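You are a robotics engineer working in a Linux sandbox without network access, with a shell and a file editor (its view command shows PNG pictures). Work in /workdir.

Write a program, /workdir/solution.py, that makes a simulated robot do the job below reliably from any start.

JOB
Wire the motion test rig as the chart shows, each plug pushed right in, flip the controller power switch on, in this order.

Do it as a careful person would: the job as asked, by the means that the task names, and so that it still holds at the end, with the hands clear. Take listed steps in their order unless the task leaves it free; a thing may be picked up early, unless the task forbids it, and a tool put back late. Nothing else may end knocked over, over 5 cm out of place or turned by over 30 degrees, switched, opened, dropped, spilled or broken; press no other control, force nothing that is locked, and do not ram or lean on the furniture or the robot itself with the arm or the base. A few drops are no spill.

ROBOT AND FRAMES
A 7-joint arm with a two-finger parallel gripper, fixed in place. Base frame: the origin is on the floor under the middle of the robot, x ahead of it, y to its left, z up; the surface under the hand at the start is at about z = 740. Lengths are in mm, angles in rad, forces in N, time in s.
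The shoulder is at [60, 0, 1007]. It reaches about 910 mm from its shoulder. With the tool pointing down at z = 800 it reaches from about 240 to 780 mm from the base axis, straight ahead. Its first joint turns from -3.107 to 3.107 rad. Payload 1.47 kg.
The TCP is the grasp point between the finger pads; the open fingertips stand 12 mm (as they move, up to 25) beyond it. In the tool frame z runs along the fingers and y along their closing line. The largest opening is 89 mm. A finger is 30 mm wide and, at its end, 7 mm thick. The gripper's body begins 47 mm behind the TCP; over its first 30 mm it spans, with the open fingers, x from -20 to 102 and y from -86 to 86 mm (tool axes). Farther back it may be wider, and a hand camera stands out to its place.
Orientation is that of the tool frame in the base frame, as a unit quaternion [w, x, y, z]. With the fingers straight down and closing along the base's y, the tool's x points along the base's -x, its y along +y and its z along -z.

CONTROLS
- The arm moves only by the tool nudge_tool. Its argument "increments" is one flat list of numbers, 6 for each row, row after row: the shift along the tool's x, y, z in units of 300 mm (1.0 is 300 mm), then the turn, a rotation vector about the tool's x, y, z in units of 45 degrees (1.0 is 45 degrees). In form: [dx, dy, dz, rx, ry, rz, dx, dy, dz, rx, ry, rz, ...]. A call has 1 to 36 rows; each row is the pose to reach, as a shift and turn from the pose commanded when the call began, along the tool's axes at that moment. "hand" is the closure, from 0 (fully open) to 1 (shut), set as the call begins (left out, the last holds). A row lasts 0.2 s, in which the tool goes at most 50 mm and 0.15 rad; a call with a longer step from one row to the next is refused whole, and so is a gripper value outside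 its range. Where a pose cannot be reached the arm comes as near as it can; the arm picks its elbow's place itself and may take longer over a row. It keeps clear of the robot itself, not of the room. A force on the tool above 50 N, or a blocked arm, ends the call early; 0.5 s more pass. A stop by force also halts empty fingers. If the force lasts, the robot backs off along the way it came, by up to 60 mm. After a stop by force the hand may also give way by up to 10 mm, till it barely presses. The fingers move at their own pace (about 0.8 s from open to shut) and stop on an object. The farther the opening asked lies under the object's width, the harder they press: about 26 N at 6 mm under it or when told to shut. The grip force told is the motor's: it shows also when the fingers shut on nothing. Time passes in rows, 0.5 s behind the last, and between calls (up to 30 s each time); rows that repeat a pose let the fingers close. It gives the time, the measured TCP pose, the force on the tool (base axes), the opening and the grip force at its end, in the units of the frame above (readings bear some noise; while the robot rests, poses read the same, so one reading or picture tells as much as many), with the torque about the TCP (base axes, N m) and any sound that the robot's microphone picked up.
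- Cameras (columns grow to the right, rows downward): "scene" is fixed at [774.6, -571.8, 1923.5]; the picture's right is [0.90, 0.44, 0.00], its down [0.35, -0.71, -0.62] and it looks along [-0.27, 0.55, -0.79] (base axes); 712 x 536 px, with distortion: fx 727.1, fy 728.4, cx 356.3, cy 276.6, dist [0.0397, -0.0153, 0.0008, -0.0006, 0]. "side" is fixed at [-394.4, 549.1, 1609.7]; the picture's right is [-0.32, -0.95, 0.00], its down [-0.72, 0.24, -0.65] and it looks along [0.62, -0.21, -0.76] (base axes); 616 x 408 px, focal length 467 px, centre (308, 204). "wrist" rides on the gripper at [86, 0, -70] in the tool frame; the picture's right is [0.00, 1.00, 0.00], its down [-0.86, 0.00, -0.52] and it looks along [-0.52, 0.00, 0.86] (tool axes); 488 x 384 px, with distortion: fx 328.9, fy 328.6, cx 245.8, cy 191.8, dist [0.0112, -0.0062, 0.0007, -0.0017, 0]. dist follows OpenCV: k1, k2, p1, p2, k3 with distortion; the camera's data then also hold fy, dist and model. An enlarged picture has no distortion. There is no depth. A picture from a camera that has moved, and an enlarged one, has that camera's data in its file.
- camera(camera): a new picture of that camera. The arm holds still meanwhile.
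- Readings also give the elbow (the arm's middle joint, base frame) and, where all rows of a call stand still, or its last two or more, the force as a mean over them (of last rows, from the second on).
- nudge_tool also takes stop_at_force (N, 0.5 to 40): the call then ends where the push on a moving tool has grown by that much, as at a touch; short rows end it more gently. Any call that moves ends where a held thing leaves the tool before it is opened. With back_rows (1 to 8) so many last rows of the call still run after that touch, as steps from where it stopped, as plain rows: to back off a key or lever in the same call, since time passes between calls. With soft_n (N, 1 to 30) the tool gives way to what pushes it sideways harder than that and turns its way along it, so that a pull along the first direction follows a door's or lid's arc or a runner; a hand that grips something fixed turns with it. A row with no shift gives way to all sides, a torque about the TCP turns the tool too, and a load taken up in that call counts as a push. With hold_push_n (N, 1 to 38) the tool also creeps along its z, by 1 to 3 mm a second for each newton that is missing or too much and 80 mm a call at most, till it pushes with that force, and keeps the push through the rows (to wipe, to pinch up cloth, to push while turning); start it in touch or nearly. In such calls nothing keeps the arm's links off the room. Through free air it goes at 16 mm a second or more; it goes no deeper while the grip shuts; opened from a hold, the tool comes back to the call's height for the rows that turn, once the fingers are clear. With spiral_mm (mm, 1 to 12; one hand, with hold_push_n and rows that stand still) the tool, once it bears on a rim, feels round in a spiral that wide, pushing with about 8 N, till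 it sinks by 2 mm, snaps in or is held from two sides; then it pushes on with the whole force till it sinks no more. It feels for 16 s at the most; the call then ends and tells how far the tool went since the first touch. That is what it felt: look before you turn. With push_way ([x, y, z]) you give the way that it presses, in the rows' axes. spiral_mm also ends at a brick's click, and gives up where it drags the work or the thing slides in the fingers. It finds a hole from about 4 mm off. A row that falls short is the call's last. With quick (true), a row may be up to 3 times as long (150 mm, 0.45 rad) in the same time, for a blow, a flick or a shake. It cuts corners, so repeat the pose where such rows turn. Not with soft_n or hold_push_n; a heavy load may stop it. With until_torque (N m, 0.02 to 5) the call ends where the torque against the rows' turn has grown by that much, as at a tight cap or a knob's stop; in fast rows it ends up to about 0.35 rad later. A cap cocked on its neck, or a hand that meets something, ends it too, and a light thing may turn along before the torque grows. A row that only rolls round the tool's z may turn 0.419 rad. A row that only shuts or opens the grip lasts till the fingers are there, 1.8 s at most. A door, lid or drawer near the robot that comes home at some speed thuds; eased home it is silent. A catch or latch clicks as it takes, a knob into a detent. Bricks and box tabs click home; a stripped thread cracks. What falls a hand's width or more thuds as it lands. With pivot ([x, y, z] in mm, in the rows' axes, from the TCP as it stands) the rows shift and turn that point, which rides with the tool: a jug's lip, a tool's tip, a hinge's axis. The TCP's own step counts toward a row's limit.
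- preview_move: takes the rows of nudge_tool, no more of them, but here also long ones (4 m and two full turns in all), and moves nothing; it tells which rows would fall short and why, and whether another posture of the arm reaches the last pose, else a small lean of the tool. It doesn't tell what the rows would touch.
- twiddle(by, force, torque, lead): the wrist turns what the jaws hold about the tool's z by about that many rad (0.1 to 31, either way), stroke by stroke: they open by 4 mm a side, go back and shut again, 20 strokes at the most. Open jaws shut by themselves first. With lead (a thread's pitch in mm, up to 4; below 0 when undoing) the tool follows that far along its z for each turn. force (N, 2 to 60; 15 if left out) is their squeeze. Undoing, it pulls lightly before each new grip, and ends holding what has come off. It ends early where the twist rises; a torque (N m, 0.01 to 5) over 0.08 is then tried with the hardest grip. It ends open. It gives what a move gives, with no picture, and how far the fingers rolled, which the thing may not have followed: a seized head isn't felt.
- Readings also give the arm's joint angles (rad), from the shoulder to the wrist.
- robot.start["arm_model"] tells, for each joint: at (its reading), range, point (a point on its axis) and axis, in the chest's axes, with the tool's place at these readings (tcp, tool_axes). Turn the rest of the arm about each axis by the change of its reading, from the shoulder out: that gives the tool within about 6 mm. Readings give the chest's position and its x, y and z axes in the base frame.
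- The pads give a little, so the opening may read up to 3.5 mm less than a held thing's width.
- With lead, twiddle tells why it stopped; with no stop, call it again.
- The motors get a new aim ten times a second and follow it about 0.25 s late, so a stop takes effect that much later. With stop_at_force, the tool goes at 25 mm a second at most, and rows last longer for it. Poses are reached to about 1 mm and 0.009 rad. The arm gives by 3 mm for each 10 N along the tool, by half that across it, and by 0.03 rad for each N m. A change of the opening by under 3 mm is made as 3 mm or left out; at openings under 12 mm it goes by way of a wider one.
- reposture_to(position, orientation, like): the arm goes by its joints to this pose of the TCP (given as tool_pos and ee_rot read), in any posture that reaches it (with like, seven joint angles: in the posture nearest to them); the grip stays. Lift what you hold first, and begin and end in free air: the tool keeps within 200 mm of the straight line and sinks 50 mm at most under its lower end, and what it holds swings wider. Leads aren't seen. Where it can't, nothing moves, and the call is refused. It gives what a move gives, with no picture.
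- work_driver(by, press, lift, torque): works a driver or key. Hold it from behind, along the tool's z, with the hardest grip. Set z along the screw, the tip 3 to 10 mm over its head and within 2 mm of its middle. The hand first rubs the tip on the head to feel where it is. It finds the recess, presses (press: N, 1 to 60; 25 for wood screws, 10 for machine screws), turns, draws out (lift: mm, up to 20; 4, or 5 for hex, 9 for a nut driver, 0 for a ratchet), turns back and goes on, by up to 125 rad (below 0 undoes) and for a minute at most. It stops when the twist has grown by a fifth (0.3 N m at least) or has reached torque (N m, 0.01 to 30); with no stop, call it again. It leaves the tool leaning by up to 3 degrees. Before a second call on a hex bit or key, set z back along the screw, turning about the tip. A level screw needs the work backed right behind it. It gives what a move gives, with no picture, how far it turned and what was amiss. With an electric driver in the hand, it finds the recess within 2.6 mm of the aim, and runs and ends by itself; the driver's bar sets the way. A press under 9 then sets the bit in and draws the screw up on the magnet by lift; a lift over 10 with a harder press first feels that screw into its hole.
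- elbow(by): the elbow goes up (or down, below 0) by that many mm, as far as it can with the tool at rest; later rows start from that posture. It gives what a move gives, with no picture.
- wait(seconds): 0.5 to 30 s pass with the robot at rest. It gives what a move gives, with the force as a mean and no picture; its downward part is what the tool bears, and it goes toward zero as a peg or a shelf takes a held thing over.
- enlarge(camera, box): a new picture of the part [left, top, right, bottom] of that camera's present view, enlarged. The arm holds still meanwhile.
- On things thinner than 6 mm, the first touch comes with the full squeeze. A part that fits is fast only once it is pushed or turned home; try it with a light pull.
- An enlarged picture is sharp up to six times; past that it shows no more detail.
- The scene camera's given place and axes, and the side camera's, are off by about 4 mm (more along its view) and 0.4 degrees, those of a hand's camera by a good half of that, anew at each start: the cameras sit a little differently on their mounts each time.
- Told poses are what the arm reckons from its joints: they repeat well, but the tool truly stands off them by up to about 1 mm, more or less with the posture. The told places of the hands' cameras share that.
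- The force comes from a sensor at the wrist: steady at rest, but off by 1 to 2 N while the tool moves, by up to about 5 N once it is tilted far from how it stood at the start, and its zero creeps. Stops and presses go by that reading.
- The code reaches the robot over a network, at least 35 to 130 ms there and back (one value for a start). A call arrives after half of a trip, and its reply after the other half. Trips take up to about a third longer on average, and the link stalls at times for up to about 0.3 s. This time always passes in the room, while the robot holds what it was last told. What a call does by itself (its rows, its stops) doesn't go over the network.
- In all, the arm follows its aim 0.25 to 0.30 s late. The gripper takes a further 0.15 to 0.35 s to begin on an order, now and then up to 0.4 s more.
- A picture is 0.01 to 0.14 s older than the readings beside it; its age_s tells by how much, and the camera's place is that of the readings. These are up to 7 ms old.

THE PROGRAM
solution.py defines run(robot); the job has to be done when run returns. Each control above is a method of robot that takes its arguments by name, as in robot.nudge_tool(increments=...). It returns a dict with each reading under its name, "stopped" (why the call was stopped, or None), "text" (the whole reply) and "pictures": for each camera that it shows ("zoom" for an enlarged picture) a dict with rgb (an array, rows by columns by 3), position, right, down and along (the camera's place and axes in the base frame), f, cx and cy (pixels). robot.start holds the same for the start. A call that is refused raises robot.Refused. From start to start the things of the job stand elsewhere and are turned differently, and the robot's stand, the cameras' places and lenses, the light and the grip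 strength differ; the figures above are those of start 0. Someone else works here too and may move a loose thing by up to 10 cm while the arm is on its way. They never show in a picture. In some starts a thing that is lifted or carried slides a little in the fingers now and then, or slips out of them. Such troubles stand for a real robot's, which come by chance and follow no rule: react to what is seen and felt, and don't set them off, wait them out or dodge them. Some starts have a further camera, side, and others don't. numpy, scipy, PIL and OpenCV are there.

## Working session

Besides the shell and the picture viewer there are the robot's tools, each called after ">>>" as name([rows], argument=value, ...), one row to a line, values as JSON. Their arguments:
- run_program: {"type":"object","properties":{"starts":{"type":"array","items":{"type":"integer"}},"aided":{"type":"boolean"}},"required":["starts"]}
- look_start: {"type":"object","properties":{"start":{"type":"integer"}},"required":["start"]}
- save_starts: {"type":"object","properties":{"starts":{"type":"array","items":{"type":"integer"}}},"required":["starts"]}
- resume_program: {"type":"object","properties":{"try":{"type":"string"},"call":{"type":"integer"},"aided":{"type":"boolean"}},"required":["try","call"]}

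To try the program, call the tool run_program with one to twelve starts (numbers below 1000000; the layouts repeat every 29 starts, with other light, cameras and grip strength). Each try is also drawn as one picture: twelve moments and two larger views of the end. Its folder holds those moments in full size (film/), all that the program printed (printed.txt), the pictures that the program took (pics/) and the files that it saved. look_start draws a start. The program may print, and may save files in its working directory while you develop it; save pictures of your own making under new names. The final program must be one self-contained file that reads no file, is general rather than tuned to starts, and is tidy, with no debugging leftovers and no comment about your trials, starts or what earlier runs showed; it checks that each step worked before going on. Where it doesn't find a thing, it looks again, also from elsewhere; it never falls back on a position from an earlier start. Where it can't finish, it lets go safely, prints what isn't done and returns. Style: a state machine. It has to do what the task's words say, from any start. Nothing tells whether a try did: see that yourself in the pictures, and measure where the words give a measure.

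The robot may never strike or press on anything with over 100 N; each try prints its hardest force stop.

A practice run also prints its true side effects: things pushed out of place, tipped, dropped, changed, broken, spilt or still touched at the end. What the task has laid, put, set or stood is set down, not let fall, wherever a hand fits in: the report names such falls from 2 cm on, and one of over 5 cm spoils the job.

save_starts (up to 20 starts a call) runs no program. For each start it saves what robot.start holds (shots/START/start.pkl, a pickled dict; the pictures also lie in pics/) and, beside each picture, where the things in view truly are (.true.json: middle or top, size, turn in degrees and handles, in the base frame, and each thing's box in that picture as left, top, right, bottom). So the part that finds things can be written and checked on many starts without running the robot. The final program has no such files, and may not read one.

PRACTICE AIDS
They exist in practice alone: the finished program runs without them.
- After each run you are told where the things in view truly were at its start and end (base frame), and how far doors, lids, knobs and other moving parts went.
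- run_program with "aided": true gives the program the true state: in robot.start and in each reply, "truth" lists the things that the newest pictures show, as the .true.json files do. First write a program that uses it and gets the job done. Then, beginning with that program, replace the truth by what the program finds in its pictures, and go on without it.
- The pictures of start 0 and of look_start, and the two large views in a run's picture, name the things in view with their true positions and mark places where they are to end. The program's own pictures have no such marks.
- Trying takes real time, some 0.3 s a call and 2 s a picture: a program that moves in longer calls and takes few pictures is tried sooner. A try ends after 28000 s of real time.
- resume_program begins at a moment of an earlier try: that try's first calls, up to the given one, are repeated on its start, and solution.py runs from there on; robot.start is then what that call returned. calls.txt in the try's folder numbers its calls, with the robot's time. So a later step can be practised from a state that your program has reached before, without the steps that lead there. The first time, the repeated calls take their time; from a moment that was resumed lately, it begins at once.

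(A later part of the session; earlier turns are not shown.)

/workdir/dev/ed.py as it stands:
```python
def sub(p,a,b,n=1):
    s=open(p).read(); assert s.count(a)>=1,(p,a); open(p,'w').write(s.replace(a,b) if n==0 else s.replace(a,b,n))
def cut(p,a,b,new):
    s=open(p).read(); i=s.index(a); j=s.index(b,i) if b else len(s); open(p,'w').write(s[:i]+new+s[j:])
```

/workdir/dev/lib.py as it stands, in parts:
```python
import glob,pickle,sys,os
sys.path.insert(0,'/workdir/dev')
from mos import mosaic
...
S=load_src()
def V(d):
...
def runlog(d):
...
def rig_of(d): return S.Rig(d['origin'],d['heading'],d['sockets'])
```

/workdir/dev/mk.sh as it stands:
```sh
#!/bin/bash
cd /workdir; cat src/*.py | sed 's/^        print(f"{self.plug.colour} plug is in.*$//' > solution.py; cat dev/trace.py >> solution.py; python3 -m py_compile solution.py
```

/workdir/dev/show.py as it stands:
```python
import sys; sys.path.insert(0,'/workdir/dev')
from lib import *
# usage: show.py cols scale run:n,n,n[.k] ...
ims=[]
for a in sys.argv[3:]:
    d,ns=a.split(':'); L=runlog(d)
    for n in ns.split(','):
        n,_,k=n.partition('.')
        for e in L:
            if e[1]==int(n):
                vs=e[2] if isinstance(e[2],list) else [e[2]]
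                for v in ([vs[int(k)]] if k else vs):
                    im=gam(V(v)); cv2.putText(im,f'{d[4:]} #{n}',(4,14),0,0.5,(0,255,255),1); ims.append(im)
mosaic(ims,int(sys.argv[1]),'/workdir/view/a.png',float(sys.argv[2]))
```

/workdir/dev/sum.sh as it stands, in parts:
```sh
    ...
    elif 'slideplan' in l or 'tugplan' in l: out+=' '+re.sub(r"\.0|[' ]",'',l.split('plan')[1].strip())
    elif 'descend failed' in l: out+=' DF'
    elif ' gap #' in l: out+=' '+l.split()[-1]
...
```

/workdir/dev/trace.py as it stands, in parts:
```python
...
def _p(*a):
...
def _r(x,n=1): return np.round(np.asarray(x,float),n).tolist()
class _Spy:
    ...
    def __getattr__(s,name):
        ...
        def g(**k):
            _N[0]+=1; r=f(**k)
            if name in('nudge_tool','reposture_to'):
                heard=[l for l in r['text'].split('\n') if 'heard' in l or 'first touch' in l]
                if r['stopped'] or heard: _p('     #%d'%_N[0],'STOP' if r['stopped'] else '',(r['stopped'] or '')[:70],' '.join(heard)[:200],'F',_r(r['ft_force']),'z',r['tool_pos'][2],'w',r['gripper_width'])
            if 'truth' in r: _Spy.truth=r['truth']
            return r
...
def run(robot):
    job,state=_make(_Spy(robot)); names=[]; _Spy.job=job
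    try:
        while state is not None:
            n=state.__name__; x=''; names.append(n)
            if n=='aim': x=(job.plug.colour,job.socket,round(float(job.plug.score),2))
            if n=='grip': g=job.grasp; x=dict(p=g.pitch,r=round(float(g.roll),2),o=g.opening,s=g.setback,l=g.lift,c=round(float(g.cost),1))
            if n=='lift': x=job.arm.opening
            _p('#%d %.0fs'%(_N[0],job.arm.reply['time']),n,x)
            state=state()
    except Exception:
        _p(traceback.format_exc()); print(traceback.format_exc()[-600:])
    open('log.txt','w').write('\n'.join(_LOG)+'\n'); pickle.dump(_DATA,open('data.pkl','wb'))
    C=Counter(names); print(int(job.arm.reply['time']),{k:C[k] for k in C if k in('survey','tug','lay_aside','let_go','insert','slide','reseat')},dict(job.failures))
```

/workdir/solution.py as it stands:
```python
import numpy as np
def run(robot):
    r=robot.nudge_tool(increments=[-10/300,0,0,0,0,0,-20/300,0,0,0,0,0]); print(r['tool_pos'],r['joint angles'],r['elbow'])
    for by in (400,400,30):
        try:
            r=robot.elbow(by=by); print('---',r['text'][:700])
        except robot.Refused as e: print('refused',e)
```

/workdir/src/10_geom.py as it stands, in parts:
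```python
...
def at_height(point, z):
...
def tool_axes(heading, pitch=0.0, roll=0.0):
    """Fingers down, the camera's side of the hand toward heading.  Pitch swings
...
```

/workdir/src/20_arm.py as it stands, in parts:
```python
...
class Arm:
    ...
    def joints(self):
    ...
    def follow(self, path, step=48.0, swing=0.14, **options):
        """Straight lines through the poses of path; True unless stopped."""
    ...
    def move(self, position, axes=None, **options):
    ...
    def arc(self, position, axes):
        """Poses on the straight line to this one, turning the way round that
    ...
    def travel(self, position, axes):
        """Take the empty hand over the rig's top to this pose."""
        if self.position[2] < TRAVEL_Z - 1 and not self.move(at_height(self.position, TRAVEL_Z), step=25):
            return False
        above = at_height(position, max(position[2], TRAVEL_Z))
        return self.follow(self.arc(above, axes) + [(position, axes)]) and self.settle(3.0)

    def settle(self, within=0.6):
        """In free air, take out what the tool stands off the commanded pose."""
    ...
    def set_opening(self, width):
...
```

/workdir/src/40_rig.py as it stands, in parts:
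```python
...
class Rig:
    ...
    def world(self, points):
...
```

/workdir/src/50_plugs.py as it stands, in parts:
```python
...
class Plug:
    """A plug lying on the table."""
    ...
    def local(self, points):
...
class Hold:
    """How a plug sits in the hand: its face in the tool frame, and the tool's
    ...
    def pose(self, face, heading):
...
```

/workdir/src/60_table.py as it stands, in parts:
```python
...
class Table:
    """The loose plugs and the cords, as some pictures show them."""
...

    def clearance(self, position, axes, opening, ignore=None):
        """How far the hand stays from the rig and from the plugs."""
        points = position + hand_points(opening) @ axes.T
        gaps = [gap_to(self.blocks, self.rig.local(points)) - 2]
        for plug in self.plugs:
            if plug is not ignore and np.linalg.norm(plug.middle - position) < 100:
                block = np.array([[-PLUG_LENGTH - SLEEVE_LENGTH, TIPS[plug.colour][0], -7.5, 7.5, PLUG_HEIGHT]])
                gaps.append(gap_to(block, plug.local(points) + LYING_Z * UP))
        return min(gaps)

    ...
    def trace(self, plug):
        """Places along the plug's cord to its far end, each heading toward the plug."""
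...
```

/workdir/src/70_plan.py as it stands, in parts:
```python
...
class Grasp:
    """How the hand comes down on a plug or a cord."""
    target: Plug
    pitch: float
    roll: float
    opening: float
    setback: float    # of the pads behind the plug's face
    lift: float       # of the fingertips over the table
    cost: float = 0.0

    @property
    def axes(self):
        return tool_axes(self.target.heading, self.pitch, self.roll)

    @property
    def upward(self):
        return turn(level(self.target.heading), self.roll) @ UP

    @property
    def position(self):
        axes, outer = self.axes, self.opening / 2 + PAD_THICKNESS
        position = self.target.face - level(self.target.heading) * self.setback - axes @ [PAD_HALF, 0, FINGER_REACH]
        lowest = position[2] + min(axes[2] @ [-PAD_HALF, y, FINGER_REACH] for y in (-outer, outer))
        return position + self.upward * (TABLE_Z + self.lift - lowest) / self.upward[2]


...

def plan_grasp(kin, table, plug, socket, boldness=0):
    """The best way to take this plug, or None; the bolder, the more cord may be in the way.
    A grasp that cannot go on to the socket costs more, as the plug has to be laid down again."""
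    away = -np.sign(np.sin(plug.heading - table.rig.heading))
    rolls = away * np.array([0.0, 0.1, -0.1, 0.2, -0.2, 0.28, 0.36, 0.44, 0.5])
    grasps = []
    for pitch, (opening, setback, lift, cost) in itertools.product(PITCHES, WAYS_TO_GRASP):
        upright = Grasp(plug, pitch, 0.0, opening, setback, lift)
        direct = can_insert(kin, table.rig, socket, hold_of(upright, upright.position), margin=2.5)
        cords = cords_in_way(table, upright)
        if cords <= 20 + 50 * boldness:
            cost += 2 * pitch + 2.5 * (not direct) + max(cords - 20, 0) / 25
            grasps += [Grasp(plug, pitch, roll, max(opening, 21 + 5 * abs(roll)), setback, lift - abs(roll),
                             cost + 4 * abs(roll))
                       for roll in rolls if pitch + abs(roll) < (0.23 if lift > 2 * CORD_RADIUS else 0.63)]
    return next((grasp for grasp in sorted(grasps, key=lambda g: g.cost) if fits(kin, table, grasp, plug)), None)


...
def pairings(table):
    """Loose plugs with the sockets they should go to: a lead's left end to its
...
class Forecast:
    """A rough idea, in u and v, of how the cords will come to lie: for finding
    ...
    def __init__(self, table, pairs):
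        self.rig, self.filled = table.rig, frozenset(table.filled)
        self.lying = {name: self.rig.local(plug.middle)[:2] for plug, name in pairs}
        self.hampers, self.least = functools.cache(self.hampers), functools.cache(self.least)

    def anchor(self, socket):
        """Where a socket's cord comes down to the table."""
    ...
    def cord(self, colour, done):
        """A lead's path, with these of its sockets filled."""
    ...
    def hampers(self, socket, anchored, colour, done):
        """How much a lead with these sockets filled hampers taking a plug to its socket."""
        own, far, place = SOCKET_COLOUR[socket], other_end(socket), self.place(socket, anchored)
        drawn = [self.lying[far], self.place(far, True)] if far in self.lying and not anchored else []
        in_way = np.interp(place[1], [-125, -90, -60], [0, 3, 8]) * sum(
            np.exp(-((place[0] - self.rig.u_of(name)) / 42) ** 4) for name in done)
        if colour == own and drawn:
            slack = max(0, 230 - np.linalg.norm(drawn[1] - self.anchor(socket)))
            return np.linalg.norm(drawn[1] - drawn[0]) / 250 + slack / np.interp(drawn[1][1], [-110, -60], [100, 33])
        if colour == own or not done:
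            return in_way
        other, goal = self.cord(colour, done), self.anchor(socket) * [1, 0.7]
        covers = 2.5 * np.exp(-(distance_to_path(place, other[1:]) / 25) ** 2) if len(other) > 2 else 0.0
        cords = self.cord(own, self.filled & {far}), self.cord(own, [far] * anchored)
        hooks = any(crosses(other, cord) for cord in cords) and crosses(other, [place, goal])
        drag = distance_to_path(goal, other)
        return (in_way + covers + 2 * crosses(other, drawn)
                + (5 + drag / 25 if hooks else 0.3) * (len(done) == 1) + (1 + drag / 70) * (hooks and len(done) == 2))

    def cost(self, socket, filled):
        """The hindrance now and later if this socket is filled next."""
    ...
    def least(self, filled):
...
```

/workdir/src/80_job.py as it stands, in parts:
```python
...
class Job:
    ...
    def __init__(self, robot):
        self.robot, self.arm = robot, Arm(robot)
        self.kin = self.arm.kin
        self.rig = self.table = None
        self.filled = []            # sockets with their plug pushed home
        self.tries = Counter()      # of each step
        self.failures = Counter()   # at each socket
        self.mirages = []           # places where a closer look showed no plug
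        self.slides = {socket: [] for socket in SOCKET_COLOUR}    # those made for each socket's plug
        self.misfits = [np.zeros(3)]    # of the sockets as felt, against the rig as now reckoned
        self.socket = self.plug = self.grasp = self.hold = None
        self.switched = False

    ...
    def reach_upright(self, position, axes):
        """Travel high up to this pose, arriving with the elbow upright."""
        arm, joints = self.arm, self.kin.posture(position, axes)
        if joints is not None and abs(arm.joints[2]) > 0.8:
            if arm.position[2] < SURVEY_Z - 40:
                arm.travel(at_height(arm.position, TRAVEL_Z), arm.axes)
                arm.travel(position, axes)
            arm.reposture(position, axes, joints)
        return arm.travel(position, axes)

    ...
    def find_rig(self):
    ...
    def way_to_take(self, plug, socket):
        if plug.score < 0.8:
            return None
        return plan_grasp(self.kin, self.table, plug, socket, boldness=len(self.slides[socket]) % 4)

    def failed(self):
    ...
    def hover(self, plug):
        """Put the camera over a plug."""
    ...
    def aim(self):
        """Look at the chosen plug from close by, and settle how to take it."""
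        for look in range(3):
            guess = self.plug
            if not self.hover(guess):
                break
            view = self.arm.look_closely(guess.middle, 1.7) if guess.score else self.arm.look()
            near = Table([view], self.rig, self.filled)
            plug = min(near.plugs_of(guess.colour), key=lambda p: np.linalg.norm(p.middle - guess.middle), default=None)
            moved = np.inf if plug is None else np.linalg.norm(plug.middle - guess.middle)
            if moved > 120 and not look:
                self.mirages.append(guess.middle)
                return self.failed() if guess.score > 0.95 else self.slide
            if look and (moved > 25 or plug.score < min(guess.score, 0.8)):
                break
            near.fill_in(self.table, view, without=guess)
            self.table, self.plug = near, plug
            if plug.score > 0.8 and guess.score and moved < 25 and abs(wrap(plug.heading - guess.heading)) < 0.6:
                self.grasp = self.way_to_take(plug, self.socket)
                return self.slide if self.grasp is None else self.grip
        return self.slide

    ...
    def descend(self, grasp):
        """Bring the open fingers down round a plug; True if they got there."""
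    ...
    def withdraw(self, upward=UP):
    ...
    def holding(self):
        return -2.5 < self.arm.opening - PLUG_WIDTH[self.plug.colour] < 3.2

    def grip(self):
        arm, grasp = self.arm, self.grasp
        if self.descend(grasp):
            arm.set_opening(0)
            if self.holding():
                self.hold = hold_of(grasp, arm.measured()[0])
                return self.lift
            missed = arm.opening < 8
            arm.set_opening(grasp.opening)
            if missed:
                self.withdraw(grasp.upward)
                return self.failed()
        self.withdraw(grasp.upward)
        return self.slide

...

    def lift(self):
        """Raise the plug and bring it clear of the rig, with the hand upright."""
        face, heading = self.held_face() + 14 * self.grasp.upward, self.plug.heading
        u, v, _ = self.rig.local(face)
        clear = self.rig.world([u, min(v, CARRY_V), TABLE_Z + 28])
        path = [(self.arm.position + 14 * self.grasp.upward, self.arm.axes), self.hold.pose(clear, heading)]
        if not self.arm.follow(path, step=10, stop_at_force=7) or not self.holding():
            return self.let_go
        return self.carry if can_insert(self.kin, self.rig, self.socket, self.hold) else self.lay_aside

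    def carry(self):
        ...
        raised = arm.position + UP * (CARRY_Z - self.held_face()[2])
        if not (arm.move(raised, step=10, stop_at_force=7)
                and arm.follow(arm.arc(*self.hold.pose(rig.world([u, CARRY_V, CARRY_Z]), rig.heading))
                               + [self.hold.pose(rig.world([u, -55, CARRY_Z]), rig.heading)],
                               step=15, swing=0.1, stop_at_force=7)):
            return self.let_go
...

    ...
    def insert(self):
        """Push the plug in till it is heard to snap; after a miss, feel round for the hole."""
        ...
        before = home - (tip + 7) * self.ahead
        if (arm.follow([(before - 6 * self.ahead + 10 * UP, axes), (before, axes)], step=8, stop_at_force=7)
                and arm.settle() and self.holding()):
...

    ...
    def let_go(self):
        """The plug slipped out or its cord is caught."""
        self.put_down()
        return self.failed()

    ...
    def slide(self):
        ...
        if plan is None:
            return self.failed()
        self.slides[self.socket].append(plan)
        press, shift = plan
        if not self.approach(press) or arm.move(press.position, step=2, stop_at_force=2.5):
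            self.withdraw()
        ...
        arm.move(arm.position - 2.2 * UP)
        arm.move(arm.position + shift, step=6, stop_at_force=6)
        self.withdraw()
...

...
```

View /workdir/view/a.png

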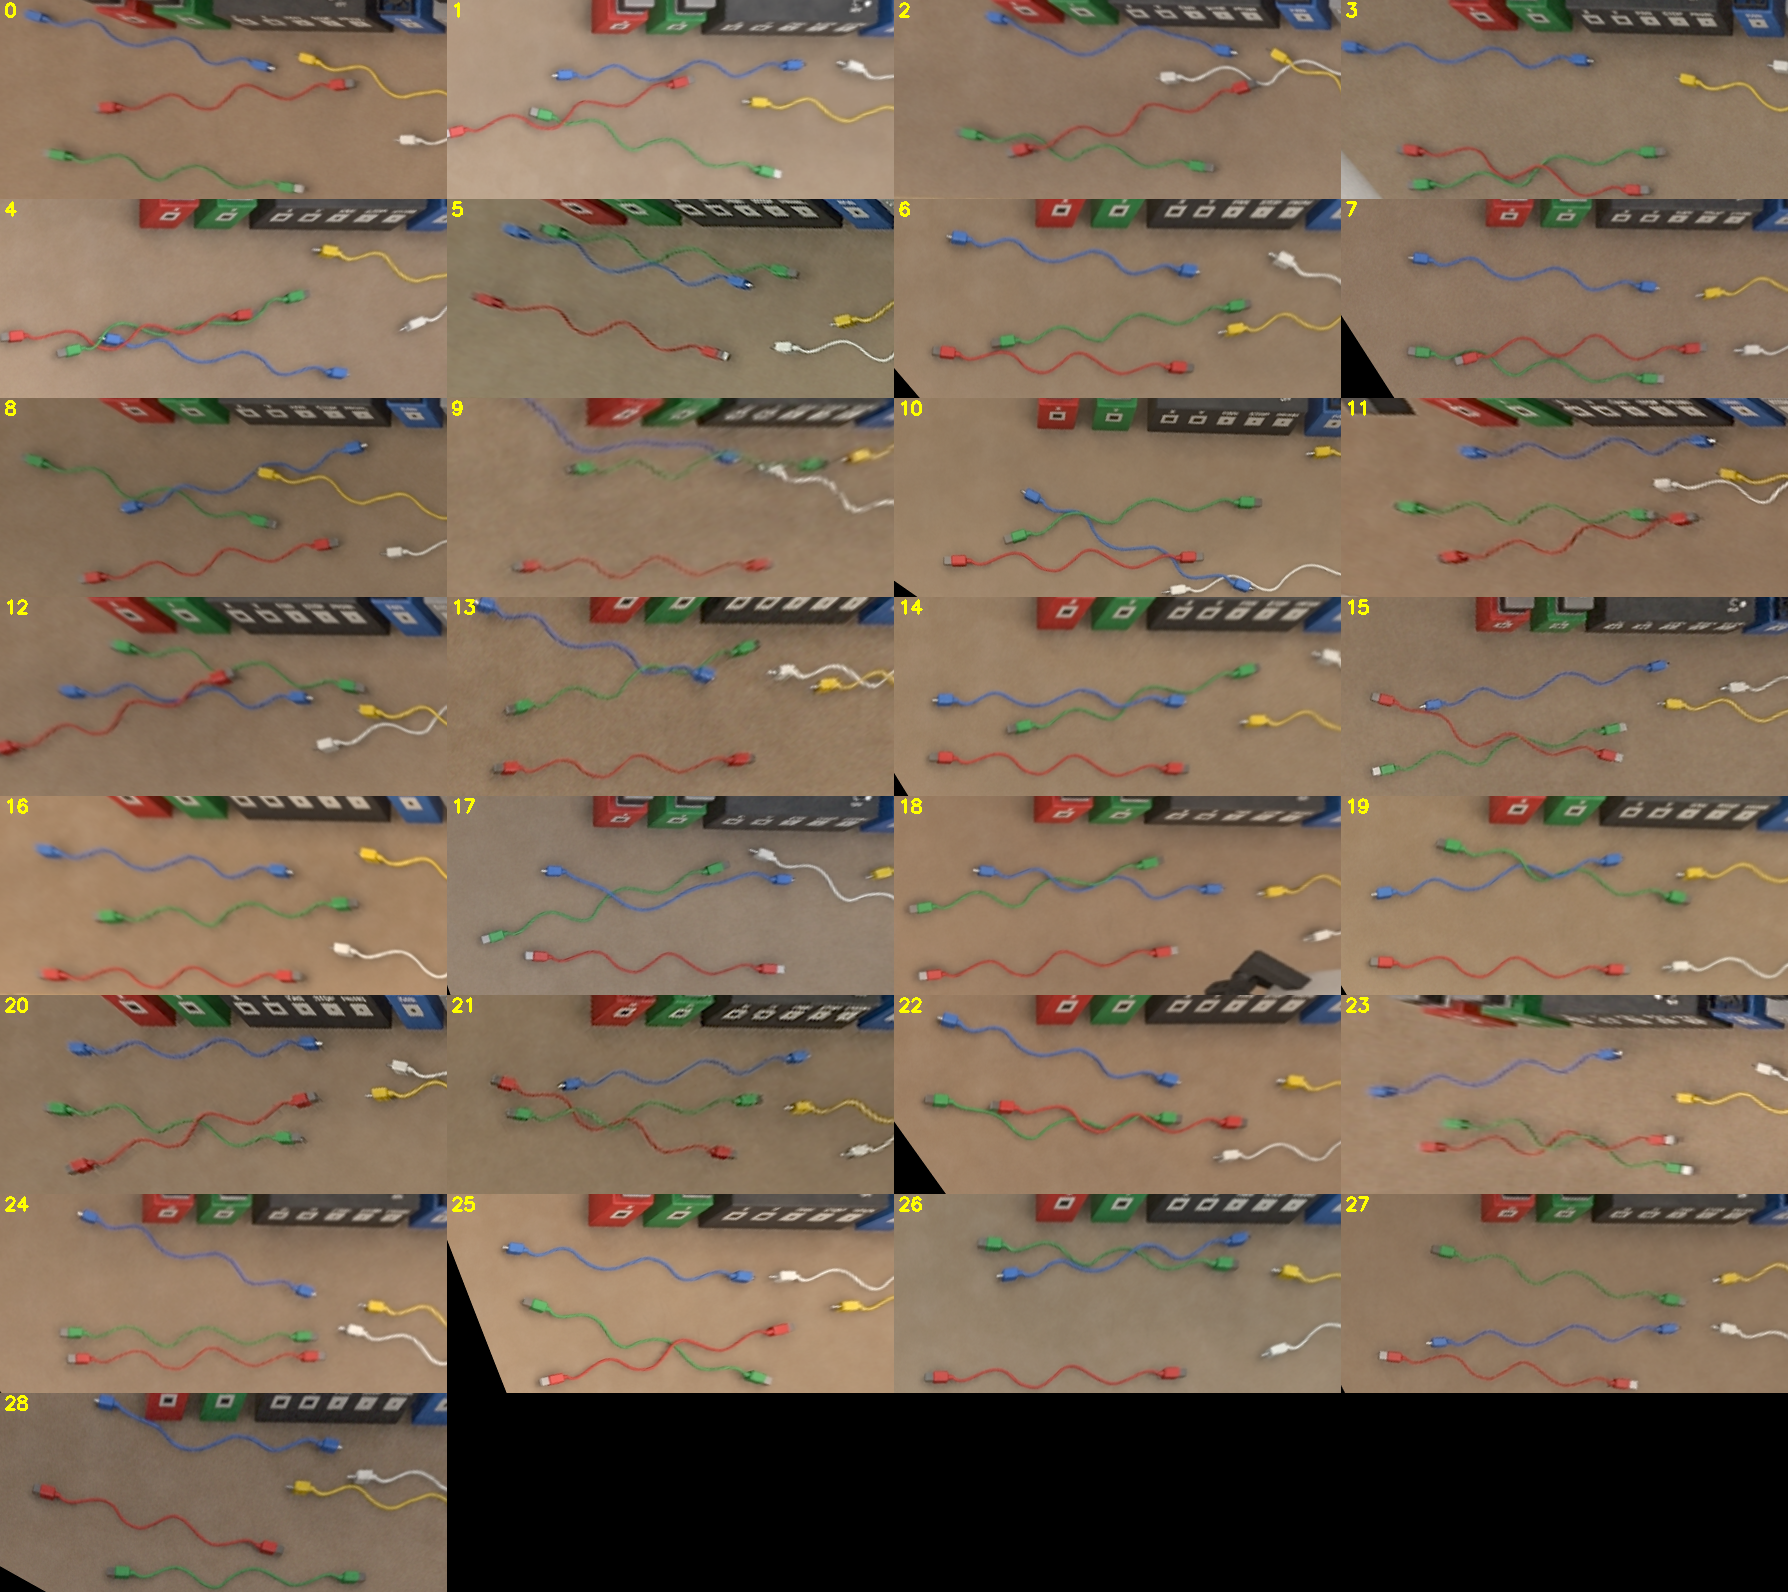

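```bash
cd /workdir; grep -B4 'passed its limit' runs/023_start91/log.txt | cut -c1-170; grep -c 'passed its limit' runs/02[23]*/log.txt | grep -v ':0'; sed -n '/^#177 .*aim.*Y motor/,+16p' runs/023_start92/log.txt | cut -c1-200 | grep -v STOP; python3 dev/show.py 3 1.0 023_start97:145,323,380.1
```

```text
#535 1014s grip {'p': 0.0, 'r': 0.0, 'o': 26, 's': 5, 'l': np.float64(1.8), 'c': 0.0}
#544 1032s slide 
     slideplan ([85.0, -202.0], 'plug', [85.0, -202.0], 'by', [30.0, -0.0])
     #548 STOP stopped in row 13: the force on the tool changed by as much as was ask  F [0.9, 0.7, 0.8] z 779.4 w 0.0
     #550 STOP stopped in row 6: the force on the tool passed its limit at 61 N (the   F [0.0, 0.3, 1.2] z 777.6 w 0.0
--
#592 1118s grip {'p': 0.0, 'r': 0.0, 'o': 26, 's': 5, 'l': np.float64(1.8), 'c': 0.0}
#603 1137s slide 
     slideplan ([95.0, -195.0], 'plug', [100.0, -193.0], 'by', [11.0, -28.0])
     #607 STOP stopped in row 13: the force on the tool changed by as much as was ask  F [0.4, 0.4, 0.5] z 777.7 w 0.0
     #609 STOP stopped in row 3: the force on the tool passed its limit at 50 N (the   F [-0.1, 0.6, 1.2] z 778.1 w 0.0
runs/023_start91/log.txt:2
```

View /workdir/view/a.png

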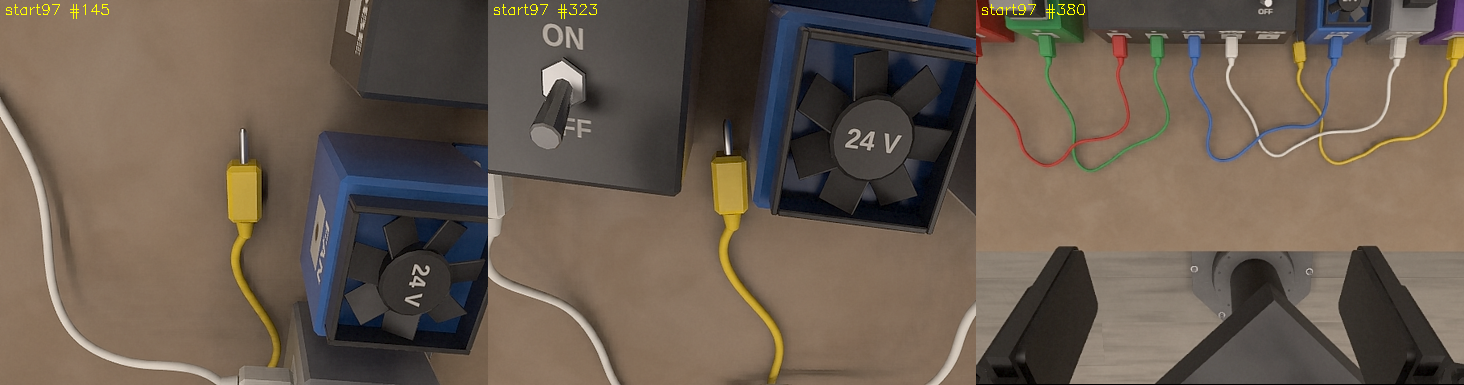

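```bash
cd /workdir; cat src/*.py > solution.py; cat >> solution.py <<'E'

def run(robot):
    import os,pickle
    job=Job(robot); job.find_rig(); arm,rig,kin=job.arm,job.rig,job.kin; rng=np.random.default_rng(1); L=[]
    def note(t): L.append('%s[%.1f %.1f %.1f]'%(t,*arm.joints[:3]))
    print(os.getcwd(), kin.limits.round(2).tolist())
    for k in range(24):
        places = [(-290, -140), (50, -165), (390, -135)]
        if rig.local(arm.position)[0] > 50: places.reverse()
        for u,v in places:
            (job.reach_upright if abs(u)<150 else arm.travel)(rig.world([u,v,SURVEY_Z]),tool_axes(rig.heading,.35)); note('s')
        u,v,h=rng.uniform(-150,250),rng.uniform(-235,-120),rng.choice([-1,1])*1.57+rng.normal()*.4
        p=Plug('red',rig.world([u,v,LYING_Z]),rig.heading+h); job.hover(p); note('h(%d,%d,%.1f)'%(u,v,h))
        hold=Hold(np.array([20.,0,20]),0); arm.move(*hold.pose(at_height(p.face,CARRY_Z),p.heading),step=12); note('d')
        su=rng.choice([168,124,80,36,-8,-88,254])
        arm.move(*hold.pose(rig.world([u,min(v,CARRY_V),CARRY_Z]),p.heading),step=10)
        arm.follow(arm.arc(*hold.pose(rig.world([su, CARRY_V, CARRY_Z]), rig.heading))+[hold.pose(rig.world([su,-55,CARRY_Z]),rig.heading)],step=15,swing=.1); note('c%d'%su)
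        arm.travel(at_height(arm.position,TRAVEL_Z),arm.axes); L.append('\n')
    open('log.txt','w').write(' '.join(L))
E
```

```text
(no output)
```

>>> run_program(starts=[4], aided=true)

```text
start 4: the program ran to its end; ended at 494 s after 221 calls; force stops 0; side effects: none; picture: runs/026_start4/film.png
truly, at the start (base frame, mm): red lead middle [36.0, 542.0, 746.0]; red plug middle [-101.0, 667.0, 747.0], turned 51.0 degrees; red plug middle [186.0, 434.0, 747.0], turned -129.0 degrees; green lead middle [106.0, 491.0, 747.0]; green plug middle [-52.0, 587.0, 747.0], turned 59.0 degrees; green plug middle [266.0, 397.0, 747.0], turned -121.0 degrees; blue lead middle [118.0, 408.0, 743.0]; blue plug middle [7.0, 555.0, 747.0], turned 37.0 degrees; blue plug middle [228.0, 262.0, 747.0], turned -143.0 degrees; white lead middle [530.0, 142.0, 744.0]; white plug middle [370.0, 233.0, 747.0], turned 68.0 degrees; white plug middle [672.0, 23.0, 747.0], turned -136.0 degrees; yellow lead middle [451.0, 260.0, 743.0]; yellow plug middle [352.0, 415.0, 747.0], turned 36.0 degrees; yellow plug middle [551.0, 104.0, 747.0], turned -141.0 degrees; controller power switch middle [448.0, 405.0, 818.0], turned to -0.0 degrees (shut 0.0, open 50.0)
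truly, at the end (base frame, mm): red lead middle [36.0, 542.0, 746.0]; red plug middle [-101.0, 667.0, 747.0], turned 51.0 degrees; red plug middle [186.0, 434.0, 747.0], turned -129.0 degrees; green lead middle [106.0, 491.0, 747.0]; green plug middle [-52.0, 587.0, 747.0], turned 59.0 degrees; green plug middle [266.0, 397.0, 747.0], turned -121.0 degrees; blue lead middle [118.0, 408.0, 743.0]; blue plug middle [7.0, 555.0, 747.0], turned 37.0 degrees; blue plug middle [228.0, 262.0, 747.0], turned -143.0 degrees; white lead middle [530.0, 142.0, 744.0]; white plug middle [370.0, 233.0, 747.0], turned 68.0 degrees; white plug middle [672.0, 23.0, 747.0], turned -136.0 degrees; yellow lead middle [451.0, 260.0, 743.0]; yellow plug middle [352.0, 415.0, 747.0], turned 36.0 degrees; yellow plug middle [551.0, 104.0, 747.0], turned -141.0 degrees; wiring chart middle [654.0, 575.0, 873.0], turned -53.0 degrees
truly, parts that move: controller power switch turns from 0 (shut) to 50 (open) degrees: -0 at the start, -0 to -0 on the way, -0 at the end
/workdir/runs/026_start4 [[-3.05, 3.05], [-2.02, 2.06], [-3.05, 3.05], [-0.05, 3.16], [-3.05, 3.05], [-1.66, 3.11], [-3.05, 3.05]]
```

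```bash
cd /workdir; cat runs/026_start4/log.txt
```

```text
s[1.4 0.1 0.2] s[1.3 -0.6 -0.2] s[1.4 -0.4 -1.1] h(54,-125,-2.1)[1.1 -0.0 -0.2] d[1.2 0.2 -0.2] c124[1.0 0.3 0.1] 
 s[1.3 0.1 0.4] s[1.2 -0.6 -0.1] s[1.2 -0.3 -1.0] h(-25,-186,-1.3)[1.0 -0.3 -0.2] d[1.0 -0.1 -0.2] c-88[0.9 0.3 -0.3] 
 s[0.7 -0.2 -0.5] s[0.8 -0.6 0.1] s[1.0 0.2 0.8] h(69,-231,1.8)[0.9 -0.4 0.1] d[0.9 -0.2 0.1] c-88[0.7 0.3 -0.0] 
 s[0.4 -0.2 -0.3] s[0.6 -0.6 0.2] s[0.8 0.2 1.0] h(-18,-144,-1.3)[0.3 -0.2 0.5] d[0.3 0.1 0.5] c80[0.4 0.3 0.6] 
 s[0.8 0.2 1.0] s[0.9 -0.6 0.0] s[0.8 -0.2 -0.6] h(-96,-188,1.5)[1.1 -0.3 -0.6] d[1.1 -0.0 -0.6] c124[1.5 0.3 -0.4] 
 s[1.7 0.1 -0.1] s[1.6 -0.7 -0.5] s[1.7 -0.7 -1.2] h(150,-202,-1.2)[1.6 -0.2 -0.3] d[1.6 -0.0 -0.3] c36[1.3 0.3 -0.4] 
 s[1.1 -0.3 -0.9] s[0.9 -0.6 0.0] s[1.1 0.2 0.7] h(234,-151,-1.7)[0.9 0.1 0.5] d[1.0 0.3 0.4] c36[0.4 0.3 0.5] 
 s[0.1 -0.2 0.0] s[0.4 -0.7 0.4] s[1.0 0.2 0.7] h(-85,-123,-0.7)[0.5 -0.1 0.2] d[0.5 0.1 0.2] c36[0.6 0.3 0.3] 
 s[0.3 -0.2 -0.2] s[0.5 -0.6 0.4] s[0.6 0.3 1.2] h(99,-145,-1.3)[0.2 -0.2 0.9] d[0.2 0.1 0.9] c-8[-0.1 0.4 1.0] 
 s[-0.6 -0.2 0.6] s[0.0 -0.8 0.6] s[0.9 0.2 0.8] h(-134,-174,1.6)[0.6 -0.1 -0.2] d[0.6 0.1 -0.1] c36[1.0 0.3 -0.1] 
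 s[0.6 -0.2 -0.5] s[0.8 -0.6 0.1] s[1.0 0.2 0.8] h(106,-136,-1.6)[0.6 -0.1 0.5] d[0.6 0.2 0.5] c-8[0.3 0.3 0.5] 
 s[0.0 -0.2 0.1] s[0.2 -0.7 0.5] s[0.9 0.2 0.9] h(185,-176,1.6)[0.7 -0.1 0.5] d[0.7 0.1 0.5] c36[0.6 0.3 0.3] 
 s[0.3 -0.2 -0.2] s[0.5 -0.6 0.3] s[0.6 0.3 1.2] h(-90,-140,-1.4)[-0.1 -0.2 0.7] d[-0.1 0.1 0.7] c-8[-0.0 0.4 0.8] 
 s[-0.4 -0.2 0.5] s[0.1 -0.8 0.6] s[0.9 0.2 0.8] h(-73,-142,-1.2)[0.4 -0.2 0.3] d[0.4 0.1 0.3] c124[0.6 0.3 0.5] 
 s[0.9 0.2 0.8] s[0.9 -0.6 0.0] s[0.8 -0.2 -0.7] h(192,-135,1.1)[1.3 -0.0 -0.1] d[1.3 0.2 -0.0] c254[1.5 0.4 -0.2] 
 s[1.7 0.1 -0.0] s[1.5 -0.7 -0.4] s[1.6 -0.6 -1.2] h(-40,-234,1.2)[1.7 -0.9 -1.0] d[1.8 -0.7 -1.3] c-8[2.9 -0.5 -2.1] 
 s[1.7 -0.7 -1.2] s[0.9 -0.6 0.0] s[1.1 0.1 0.6] h(184,-202,-1.5)[0.9 -0.2 0.5] d[0.9 0.1 0.5] c124[0.7 0.3 0.4] 
 s[1.0 0.2 0.7] s[0.8 -0.6 0.1] s[0.7 -0.2 -0.5] h(172,-124,2.1)[1.2 0.0 -0.1] d[1.2 0.2 -0.1] c124[1.4 0.3 -0.4] 
 s[1.7 0.1 -0.0] s[1.6 -0.7 -0.4] s[1.7 -0.7 -1.2] h(207,-186,1.7)[2.6 -0.4 -1.2] d[3.1 -0.4 -1.8] c-8[2.9 -0.5 -2.1] 
 s[1.7 -0.7 -1.2] s[0.9 -0.6 0.0] s[1.1 0.1 0.7] h(119,-129,1.5)[0.8 -0.1 0.3] d[0.8 0.1 0.3] c-88[0.7 0.3 -0.1] 
 s[0.5 -0.2 -0.3] s[0.7 -0.6 0.2] s[0.8 0.2 1.0] h(114,-206,0.9)[0.7 -0.4 0.4] d[0.7 -0.1 0.5] c-88[0.4 0.3 0.2] 
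 s[0.2 -0.1 -0.1] s[0.4 -0.7 0.4] s[1.0 0.2 0.7] h(182,-227,1.3)[1.0 -0.3 0.3] d[0.9 -0.1 0.4] c-88[0.6 0.3 -0.0] 
 s[0.4 -0.2 -0.3] s[0.6 -0.6 0.3] s[0.7 0.2 1.1] h(0,-198,-1.2)[0.3 -0.4 0.6] d[0.2 -0.2 0.7] c-8[0.2 0.3 0.6] 
 s[-0.1 -0.2 0.2] s[0.1 -0.7 0.6] s[1.0 0.2 0.7] h(8,-234,2.0)[0.9 -0.4 -0.1] d[0.9 -0.2 -0.2] c124[1.1 0.3 -0.0] 
```

```bash
cd /workdir; tail -22 solution.py > dev/exp_posture.py; python3 - <<'E'
import sys; sys.path.insert(0,'dev')
from ed import *
p='src/20_arm.py'
sub(p,'''        return self.follow(self.arc(above, axes) + [(position, axes)]) and self.settle(3.0)
''','''        return self.follow(self.arc(above, axes) + [(position, axes)]) and self.raise_elbow() and self.settle(3.0)

    def raise_elbow(self):
        """An elbow that is left to one side takes the first joint to its end."""
        if abs(np.sin(self.joints[1]) * np.sin(self.joints[2])) > 0.12:
            self.reply = self.robot.elbow(by=200)
        return not self.reply["stopped"]
''')
E
head -3 dev/exp_posture.py; cat src/*.py > solution.py; (echo; echo; cat dev/exp_posture.py) >> solution.py; python3 -m py_compile solution.py
```

```text
    state = job.find_rig
    while state is not None:
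        state = state()
```

```bash
cd /workdir; sed -n '/^def run(robot):/,$p' dev/exp_posture.py > /tmp/e.py; cp /tmp/e.py dev/exp_posture.py; cat src/*.py > solution.py; (echo; echo; cat dev/exp_posture.py) >> solution.py; python3 -m py_compile solution.py; head -2 dev/exp_posture.py
```

```text
def run(robot):
    import os,pickle
```

>>> run_program(starts=[4], aided=true)

```text
start 4: the program ran to its end; ended at 533 s after 259 calls; force stops 0; side effects: none; picture: runs/027_start4/film.png
truly, at the start (base frame, mm): red lead middle [36.0, 542.0, 746.0]; red plug middle [-101.0, 667.0, 747.0], turned 51.0 degrees; red plug middle [186.0, 434.0, 747.0], turned -129.0 degrees; green lead middle [106.0, 491.0, 747.0]; green plug middle [-52.0, 587.0, 747.0], turned 59.0 degrees; green plug middle [266.0, 397.0, 747.0], turned -121.0 degrees; blue lead middle [118.0, 408.0, 743.0]; blue plug middle [7.0, 555.0, 747.0], turned 37.0 degrees; blue plug middle [228.0, 262.0, 747.0], turned -143.0 degrees; white lead middle [530.0, 142.0, 744.0]; white plug middle [370.0, 233.0, 747.0], turned 68.0 degrees; white plug middle [672.0, 23.0, 747.0], turned -136.0 degrees; yellow lead middle [451.0, 260.0, 743.0]; yellow plug middle [352.0, 415.0, 747.0], turned 36.0 degrees; yellow plug middle [551.0, 104.0, 747.0], turned -141.0 degrees; controller power switch middle [448.0, 405.0, 818.0], turned to -0.0 degrees (shut 0.0, open 50.0)
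truly, at the end (base frame, mm): red lead middle [36.0, 542.0, 746.0]; red plug middle [-101.0, 667.0, 747.0], turned 51.0 degrees; red plug middle [186.0, 434.0, 747.0], turned -129.0 degrees; green lead middle [106.0, 491.0, 747.0]; green plug middle [-52.0, 587.0, 747.0], turned 59.0 degrees; green plug middle [266.0, 397.0, 747.0], turned -121.0 degrees; blue lead middle [118.0, 408.0, 743.0]; blue plug middle [7.0, 555.0, 747.0], turned 37.0 degrees; blue plug middle [228.0, 262.0, 747.0], turned -143.0 degrees; white lead middle [530.0, 142.0, 744.0]; white plug middle [370.0, 233.0, 747.0], turned 68.0 degrees; white plug middle [672.0, 23.0, 747.0], turned -136.0 degrees; yellow lead middle [451.0, 260.0, 743.0]; yellow plug middle [352.0, 415.0, 747.0], turned 36.0 degrees; yellow plug middle [551.0, 104.0, 747.0], turned -141.0 degrees; wiring chart middle [654.0, 575.0, 873.0], turned -53.0 degrees
truly, parts that move: controller power switch turns from 0 (shut) to 50 (open) degrees: -0 at the start, -0 to -0 on the way, -0 at the end
/workdir/runs/027_start4 [[-3.05, 3.05], [-2.02, 2.06], [-3.05, 3.05], [-0.05, 3.16], [-3.05, 3.05], [-1.66, 3.11], [-3.05, 3.05]]
```

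```bash
cd /workdir; head -16 runs/027_start4/log.txt; sed -n 19p runs/027_start4/log.txt
```

```text
s[1.4 0.1 0.2] s[1.3 -0.6 -0.2] s[0.8 -0.2 -0.6] h(54,-125,-2.1)[0.8 -0.0 0.2] d[0.8 0.2 0.2] c124[0.6 0.3 0.4] 
 s[1.0 0.2 0.8] s[0.8 -0.6 0.1] s[0.7 -0.2 -0.5] h(-25,-186,-1.3)[0.6 -0.3 0.2] d[0.6 -0.1 0.2] c-88[0.5 0.3 0.1] 
 s[0.2 -0.2 -0.1] s[0.7 -0.6 0.2] s[0.8 0.2 1.0] h(69,-231,1.8)[0.7 -0.4 0.2] d[0.7 -0.2 0.3] c-88[0.5 0.3 0.1] 
 s[0.3 -0.2 -0.2] s[0.7 -0.6 0.2] s[0.8 0.2 1.0] h(-18,-144,-1.3)[0.3 -0.2 0.5] d[0.3 0.0 0.5] c80[0.4 0.3 0.6] 
 s[0.8 0.2 1.0] s[0.9 -0.6 0.0] s[0.8 -0.2 -0.7] h(-96,-188,1.5)[1.1 -0.3 -0.6] d[1.1 -0.0 -0.6] c124[1.4 0.3 -0.4] 
 s[1.7 0.1 -0.1] s[1.5 -0.6 -0.4] s[1.0 -0.3 -0.8] h(150,-202,-1.2)[1.0 -0.2 0.3] d[1.0 -0.0 0.3] c36[0.8 0.3 0.1] 
 s[0.5 -0.2 -0.3] s[0.7 -0.6 0.2] s[0.8 0.2 1.0] h(234,-151,-1.7)[0.7 0.1 0.8] d[0.7 0.3 0.7] c36[0.1 0.4 0.8] 
 s[-0.3 -0.2 0.4] s[0.8 -0.6 0.1] s[0.9 0.2 0.8] h(-85,-123,-0.7)[0.5 -0.1 0.2] d[0.5 0.1 0.2] c36[0.6 0.3 0.3] 
 s[0.2 -0.2 -0.1] s[0.6 -0.6 0.2] s[0.8 0.2 1.0] h(99,-145,-1.3)[0.4 -0.1 0.7] d[0.4 0.1 0.7] c-8[0.1 0.3 0.7] 
 s[-0.2 -0.2 0.3] s[0.7 -0.6 0.2] s[0.8 0.2 1.0] h(-134,-174,1.6)[0.5 -0.1 -0.1] d[0.5 0.1 -0.1] c36[0.8 0.3 0.1] 
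 s[0.6 -0.2 -0.4] s[0.7 -0.6 0.2] s[0.8 0.2 0.9] h(106,-136,-1.6)[0.5 -0.1 0.6] d[0.5 0.2 0.6] c-8[0.2 0.3 0.6] 
 s[-0.1 -0.2 0.2] s[0.5 -0.6 0.4] s[0.7 0.2 1.1] h(185,-176,1.6)[0.5 -0.2 0.7] d[0.5 0.1 0.7] c36[0.5 0.3 0.4] 
 s[0.2 -0.2 -0.1] s[0.5 -0.6 0.4] s[0.7 0.2 1.1] h(-90,-140,-1.4)[0.1 -0.1 0.5] d[0.1 0.1 0.5] c-8[0.2 0.3 0.6] 
 s[-0.2 -0.2 0.2] s[0.8 -0.6 0.1] s[1.0 0.2 0.8] h(-73,-142,-1.2)[0.4 -0.2 0.2] d[0.4 0.0 0.3] c124[0.7 0.3 0.4] 
 s[1.0 0.2 0.7] s[0.8 -0.6 0.1] s[0.7 -0.2 -0.5] h(192,-135,1.1)[1.1 -0.0 0.1] d[1.1 0.2 0.1] c254[1.3 0.4 -0.0] 
 s[1.6 0.1 0.1] s[1.2 -0.6 -0.1] s[1.0 -0.2 -0.8] h(-40,-234,1.2)[1.0 -0.5 -0.3] d[1.0 -0.3 -0.4] c-8[1.0 0.3 -0.2] 
 s[1.7 0.1 -0.0] s[1.5 -0.6 -0.4] s[1.0 -0.2 -0.8] h(207,-186,1.7)[1.5 -0.1 -0.2] d[1.5 0.1 -0.2] c-8[1.3 0.3 -0.5] 
```

```bash
cd /workdir; python3 - <<'E'
import sys; sys.path.insert(0,'dev')
from ed import *
p='src/80_job.py'
sub(p,'''        if joints is not None and abs(arm.joints[2]) > 0.8:''','''        if joints is not None and abs(arm.joints[2]) > 1.3:''')
sub(p,'''        self.slides = {socket: [] for socket in SOCKET_COLOUR}    # those made for each socket's plug
''','''        self.slides = {socket: [] for socket in SOCKET_COLOUR}    # those made for each socket's plug
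        self.missed = set()         # sockets whose plug got away from the fingers where it lies
''')
sub(p,'''        return plan_grasp(self.kin, self.table, plug, socket, boldness=len(self.slides[socket]) % 4)
''','''        return plan_grasp(self.kin, self.table, plug, socket, boldness=len(self.slides[socket]) % 4,
                          max_roll=0.2 if socket in self.missed else 0.45)
''')
sub(p,'''                self.mirages.append(guess.middle)
                return self.failed() if guess.score > 0.95 else self.slide
''','''                gone = guess.score > 0.95 and all(np.linalg.norm(guess.middle - place) > 15 for place in self.mirages)
                self.mirages.append(guess.middle)
                return self.failed() if gone else self.slide
''')
sub(p,"PLUG_WIDTH[self.plug.colour] < 3.2","PLUG_WIDTH[self.plug.colour] < 4.0")
sub(p,'''    def grip(self):
        arm, grasp = self.arm, self.grasp
        if self.descend(grasp):
            arm.set_opening(0)
''','''    def shut_on(self, grasp):
        """Shut the fingers.  A rolled hand can sink further once they are nearly shut."""
        if abs(grasp.roll) > 0.15:
            nearly = PLUG_WIDTH[self.plug.colour] + 3
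            room = (grasp.opening - nearly) / 2 * np.tan(abs(grasp.roll)) + 1
            self.arm.set_opening(nearly)
            if not self.arm.move(self.arm.position - room * grasp.upward, step=1.5, stop_at_force=3):
                self.arm.move(self.arm.position + 0.6 * grasp.upward)
        self.arm.set_opening(0)

    def grip(self):
        arm, grasp = self.arm, self.grasp
        if self.descend(grasp):
            self.shut_on(grasp)
''')
sub(p,'''            if missed:
                self.withdraw(grasp.upward)
''','''            if missed:
                self.missed.add(self.socket)
                self.withdraw(grasp.upward)
''')
sub(p,'''    def lift(self):''','''    @property
    def pull(self):
        """How hard the held plug's cord may be drawn: harder each time it has caught."""
        return min(7 + 4 * self.tries["caught", self.socket], 19)

    def lift(self):''')
sub(p,"step=10, stop_at_force=7) or not self.holding()","step=10, stop_at_force=self.pull) or not self.holding()")
sub(p,"arm.move(raised, step=10, stop_at_force=7)","arm.move(raised, step=10, stop_at_force=self.pull)")
sub(p,'''                               step=15, swing=0.1, stop_at_force=7)):''','''                               step=15, swing=0.1, stop_at_force=self.pull)):''')
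sub(p,'''        if (arm.follow([(before - 6 * self.ahead + 10 * UP, axes), (before, axes)], step=8, stop_at_force=7)''','''        if (arm.follow([(before - 6 * self.ahead + 10 * UP, axes), (before, axes)], step=8, stop_at_force=self.pull)''')
sub(p,'''        """The plug slipped out or its cord is caught."""
''','''        """The plug slipped out or its cord is caught."""
        self.tries["caught", self.socket] += self.holding()
''')
sub(p,'''        self.slides[self.socket].append(plan)
''','''        self.slides[self.socket].append(plan)
        self.missed.discard(self.socket)
''')
sub(p,"arm.move(arm.position + shift, step=6, stop_at_force=6)","arm.move(arm.position + shift, step=3.7, stop_at_force=6)")
p='src/70_plan.py'
sub(p,"def plan_grasp(kin, table, plug, socket, boldness=0):","def plan_grasp(kin, table, plug, socket, boldness=0, max_roll=0.45):")
sub(p,"    rolls = away * np.array([0.0, 0.1, -0.1, 0.2, -0.2, 0.28, 0.36, 0.44, 0.5])\n","    rolls = [away * roll for roll in (0.0, 0.1, -0.1, 0.2, -0.2, 0.28, 0.36, 0.44) if roll <= max_roll]\n")
sub(p,'''        self.hampers, self.least =''','''        self.tangles = [set(pair) for pair in itertools.combinations(CHART, 2) if table.touching(*pair)]
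        self.hampers, self.least =''')
sub(p,'''        if colour == own or not done:
            return in_way
        other, goal = self.cord(colour, done), self.anchor(socket) * [1, 0.7]
''','''        goal = self.anchor(socket) * [1, 0.7]
        if {own, colour} in self.tangles and len(done) < 2:    # a long way drags the loose lead along
            in_way += max(0, np.linalg.norm(place - goal) - 200) / 60
            if drawn:
                in_way += np.linalg.norm(drawn[1] - drawn[0]) / 150
        if colour == own or not done:
            return in_way
        other = self.cord(colour, done)
''')
p='src/60_table.py'
sub(p,'''    def clearance(self''','''    def touching(self, first, second):
        """Whether these two cords cross or lie against each other."""
        a, b = (self.cords[colour][self.cords[colour][:, 2] < LYING_Z, :2] for colour in (first, second))
        return len(a) > 0 and len(b) > 0 and (distance_matrix(a, b) < 4).any(1).sum() >= 3

    def clearance(self''')
E
cat > dev/o2.py <<'E'
import sys,time; sys.path.insert(0,'/workdir/dev')
from lib import *
for d in sys.argv[1:]:
    d,_,n=d.partition(':'); e=[e for e in runlog(d) if e[0]=='table' and e[1]>=int(n or 0)][0]; T=S.Table([V(v) for v in e[2]],rig_of(e[3]),e[4]); pairs=S.pairings(T)
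    print(d[4:],int(d.split('start')[1])%29,end=' ')
    for old in (1,0):
        F=S.Forecast(T,pairs); f=F.filled; out=[]
        if old: print(' '.join(''.join(sorted(c[0] for c in t)) for t in F.tangles)); F.tangles=[]
        while len(f)<len(F.lying)+len(F.filled):
            s=min((s for s in F.lying if s not in f),key=lambda s:F.cost(s,f)); f=f|{s}; out.append(s.replace('controller ','').replace(' motor','m').replace('end ','').replace('bed ',''))
        print('   ',' '.join(out),'%.1f'%F.least(F.filled))
E
python3 dev/o2.py 022_start66 023_start{91,92,96,97,99,100,101}
```

```text
start66 8 bg
    fan PROBE FAN probe Y Ym X Xm stop STOP 3.2
    fan PROBE FAN probe Y Ym X Xm stop STOP 4.4
start91 4 gr wy
    stop PROBE STOP probe X Y Ym Xm FAN fan 5.7
    stop PROBE STOP probe Y Ym FAN fan X Xm 7.6
start92 5 bg
    probe PROBE fan Y Ym FAN stop STOP Xm X 6.7
    probe PROBE fan Y Ym FAN stop STOP Xm X 9.0
start96 9 bg
    Y stop STOP PROBE probe fan Ym FAN Xm X 14.1
    Y stop STOP PROBE probe fan Ym FAN Xm X 17.1
start97 10 br bg bw
    Y Ym STOP stop PROBE probe FAN fan Xm X 1.5
    Y Ym STOP stop PROBE probe FAN fan Xm X 3.7
start99 12 br wy
    fan FAN X Y Ym Xm PROBE stop STOP probe 7.4
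    fan FAN X Y Ym Xm stop probe PROBE STOP 9.6
start100 13 bg wy
    probe PROBE stop STOP fan FAN Y Ym Xm X 4.5
    probe PROBE stop STOP fan FAN Y Ym Xm X 8.3
start101 14 bg wy
    Y PROBE STOP stop probe fan Ym FAN Xm X 12.0
    Y Ym STOP stop probe PROBE FAN fan Xm X 15.7
```

```bash
cd /workdir; python3 - <<'E'
import sys; sys.path.insert(0,'dev')
from ed import *
sub('dev/trace.py',"            if n=='lift': x=job.arm.opening\n","            if n=='lift': x=job.arm.opening\n            if n in('check_hold','slide'): x=(_r(job.arm.joints[:3]),job.arm.opening)\n")
sub('dev/trace.py',"            if 'truth' in r:","            if 'out of reach' in r['text'] and name=='nudge_tool': _p('     #%d'%_N[0],'SHORT',r['text'].split('out of reach')[1].split('\\n')[0][34:160])\n            if 'truth' in r:")
sub('dev/sum.sh',"    elif 'descend failed' in l","    elif 'SHORT' in l: out+=' short'\n    elif 'passed its limit' in l: out+=' LIMIT'\n    elif 'descend failed' in l")
E
dev/mk.sh; cp -r src old/src8
```

```text
(no output)
```

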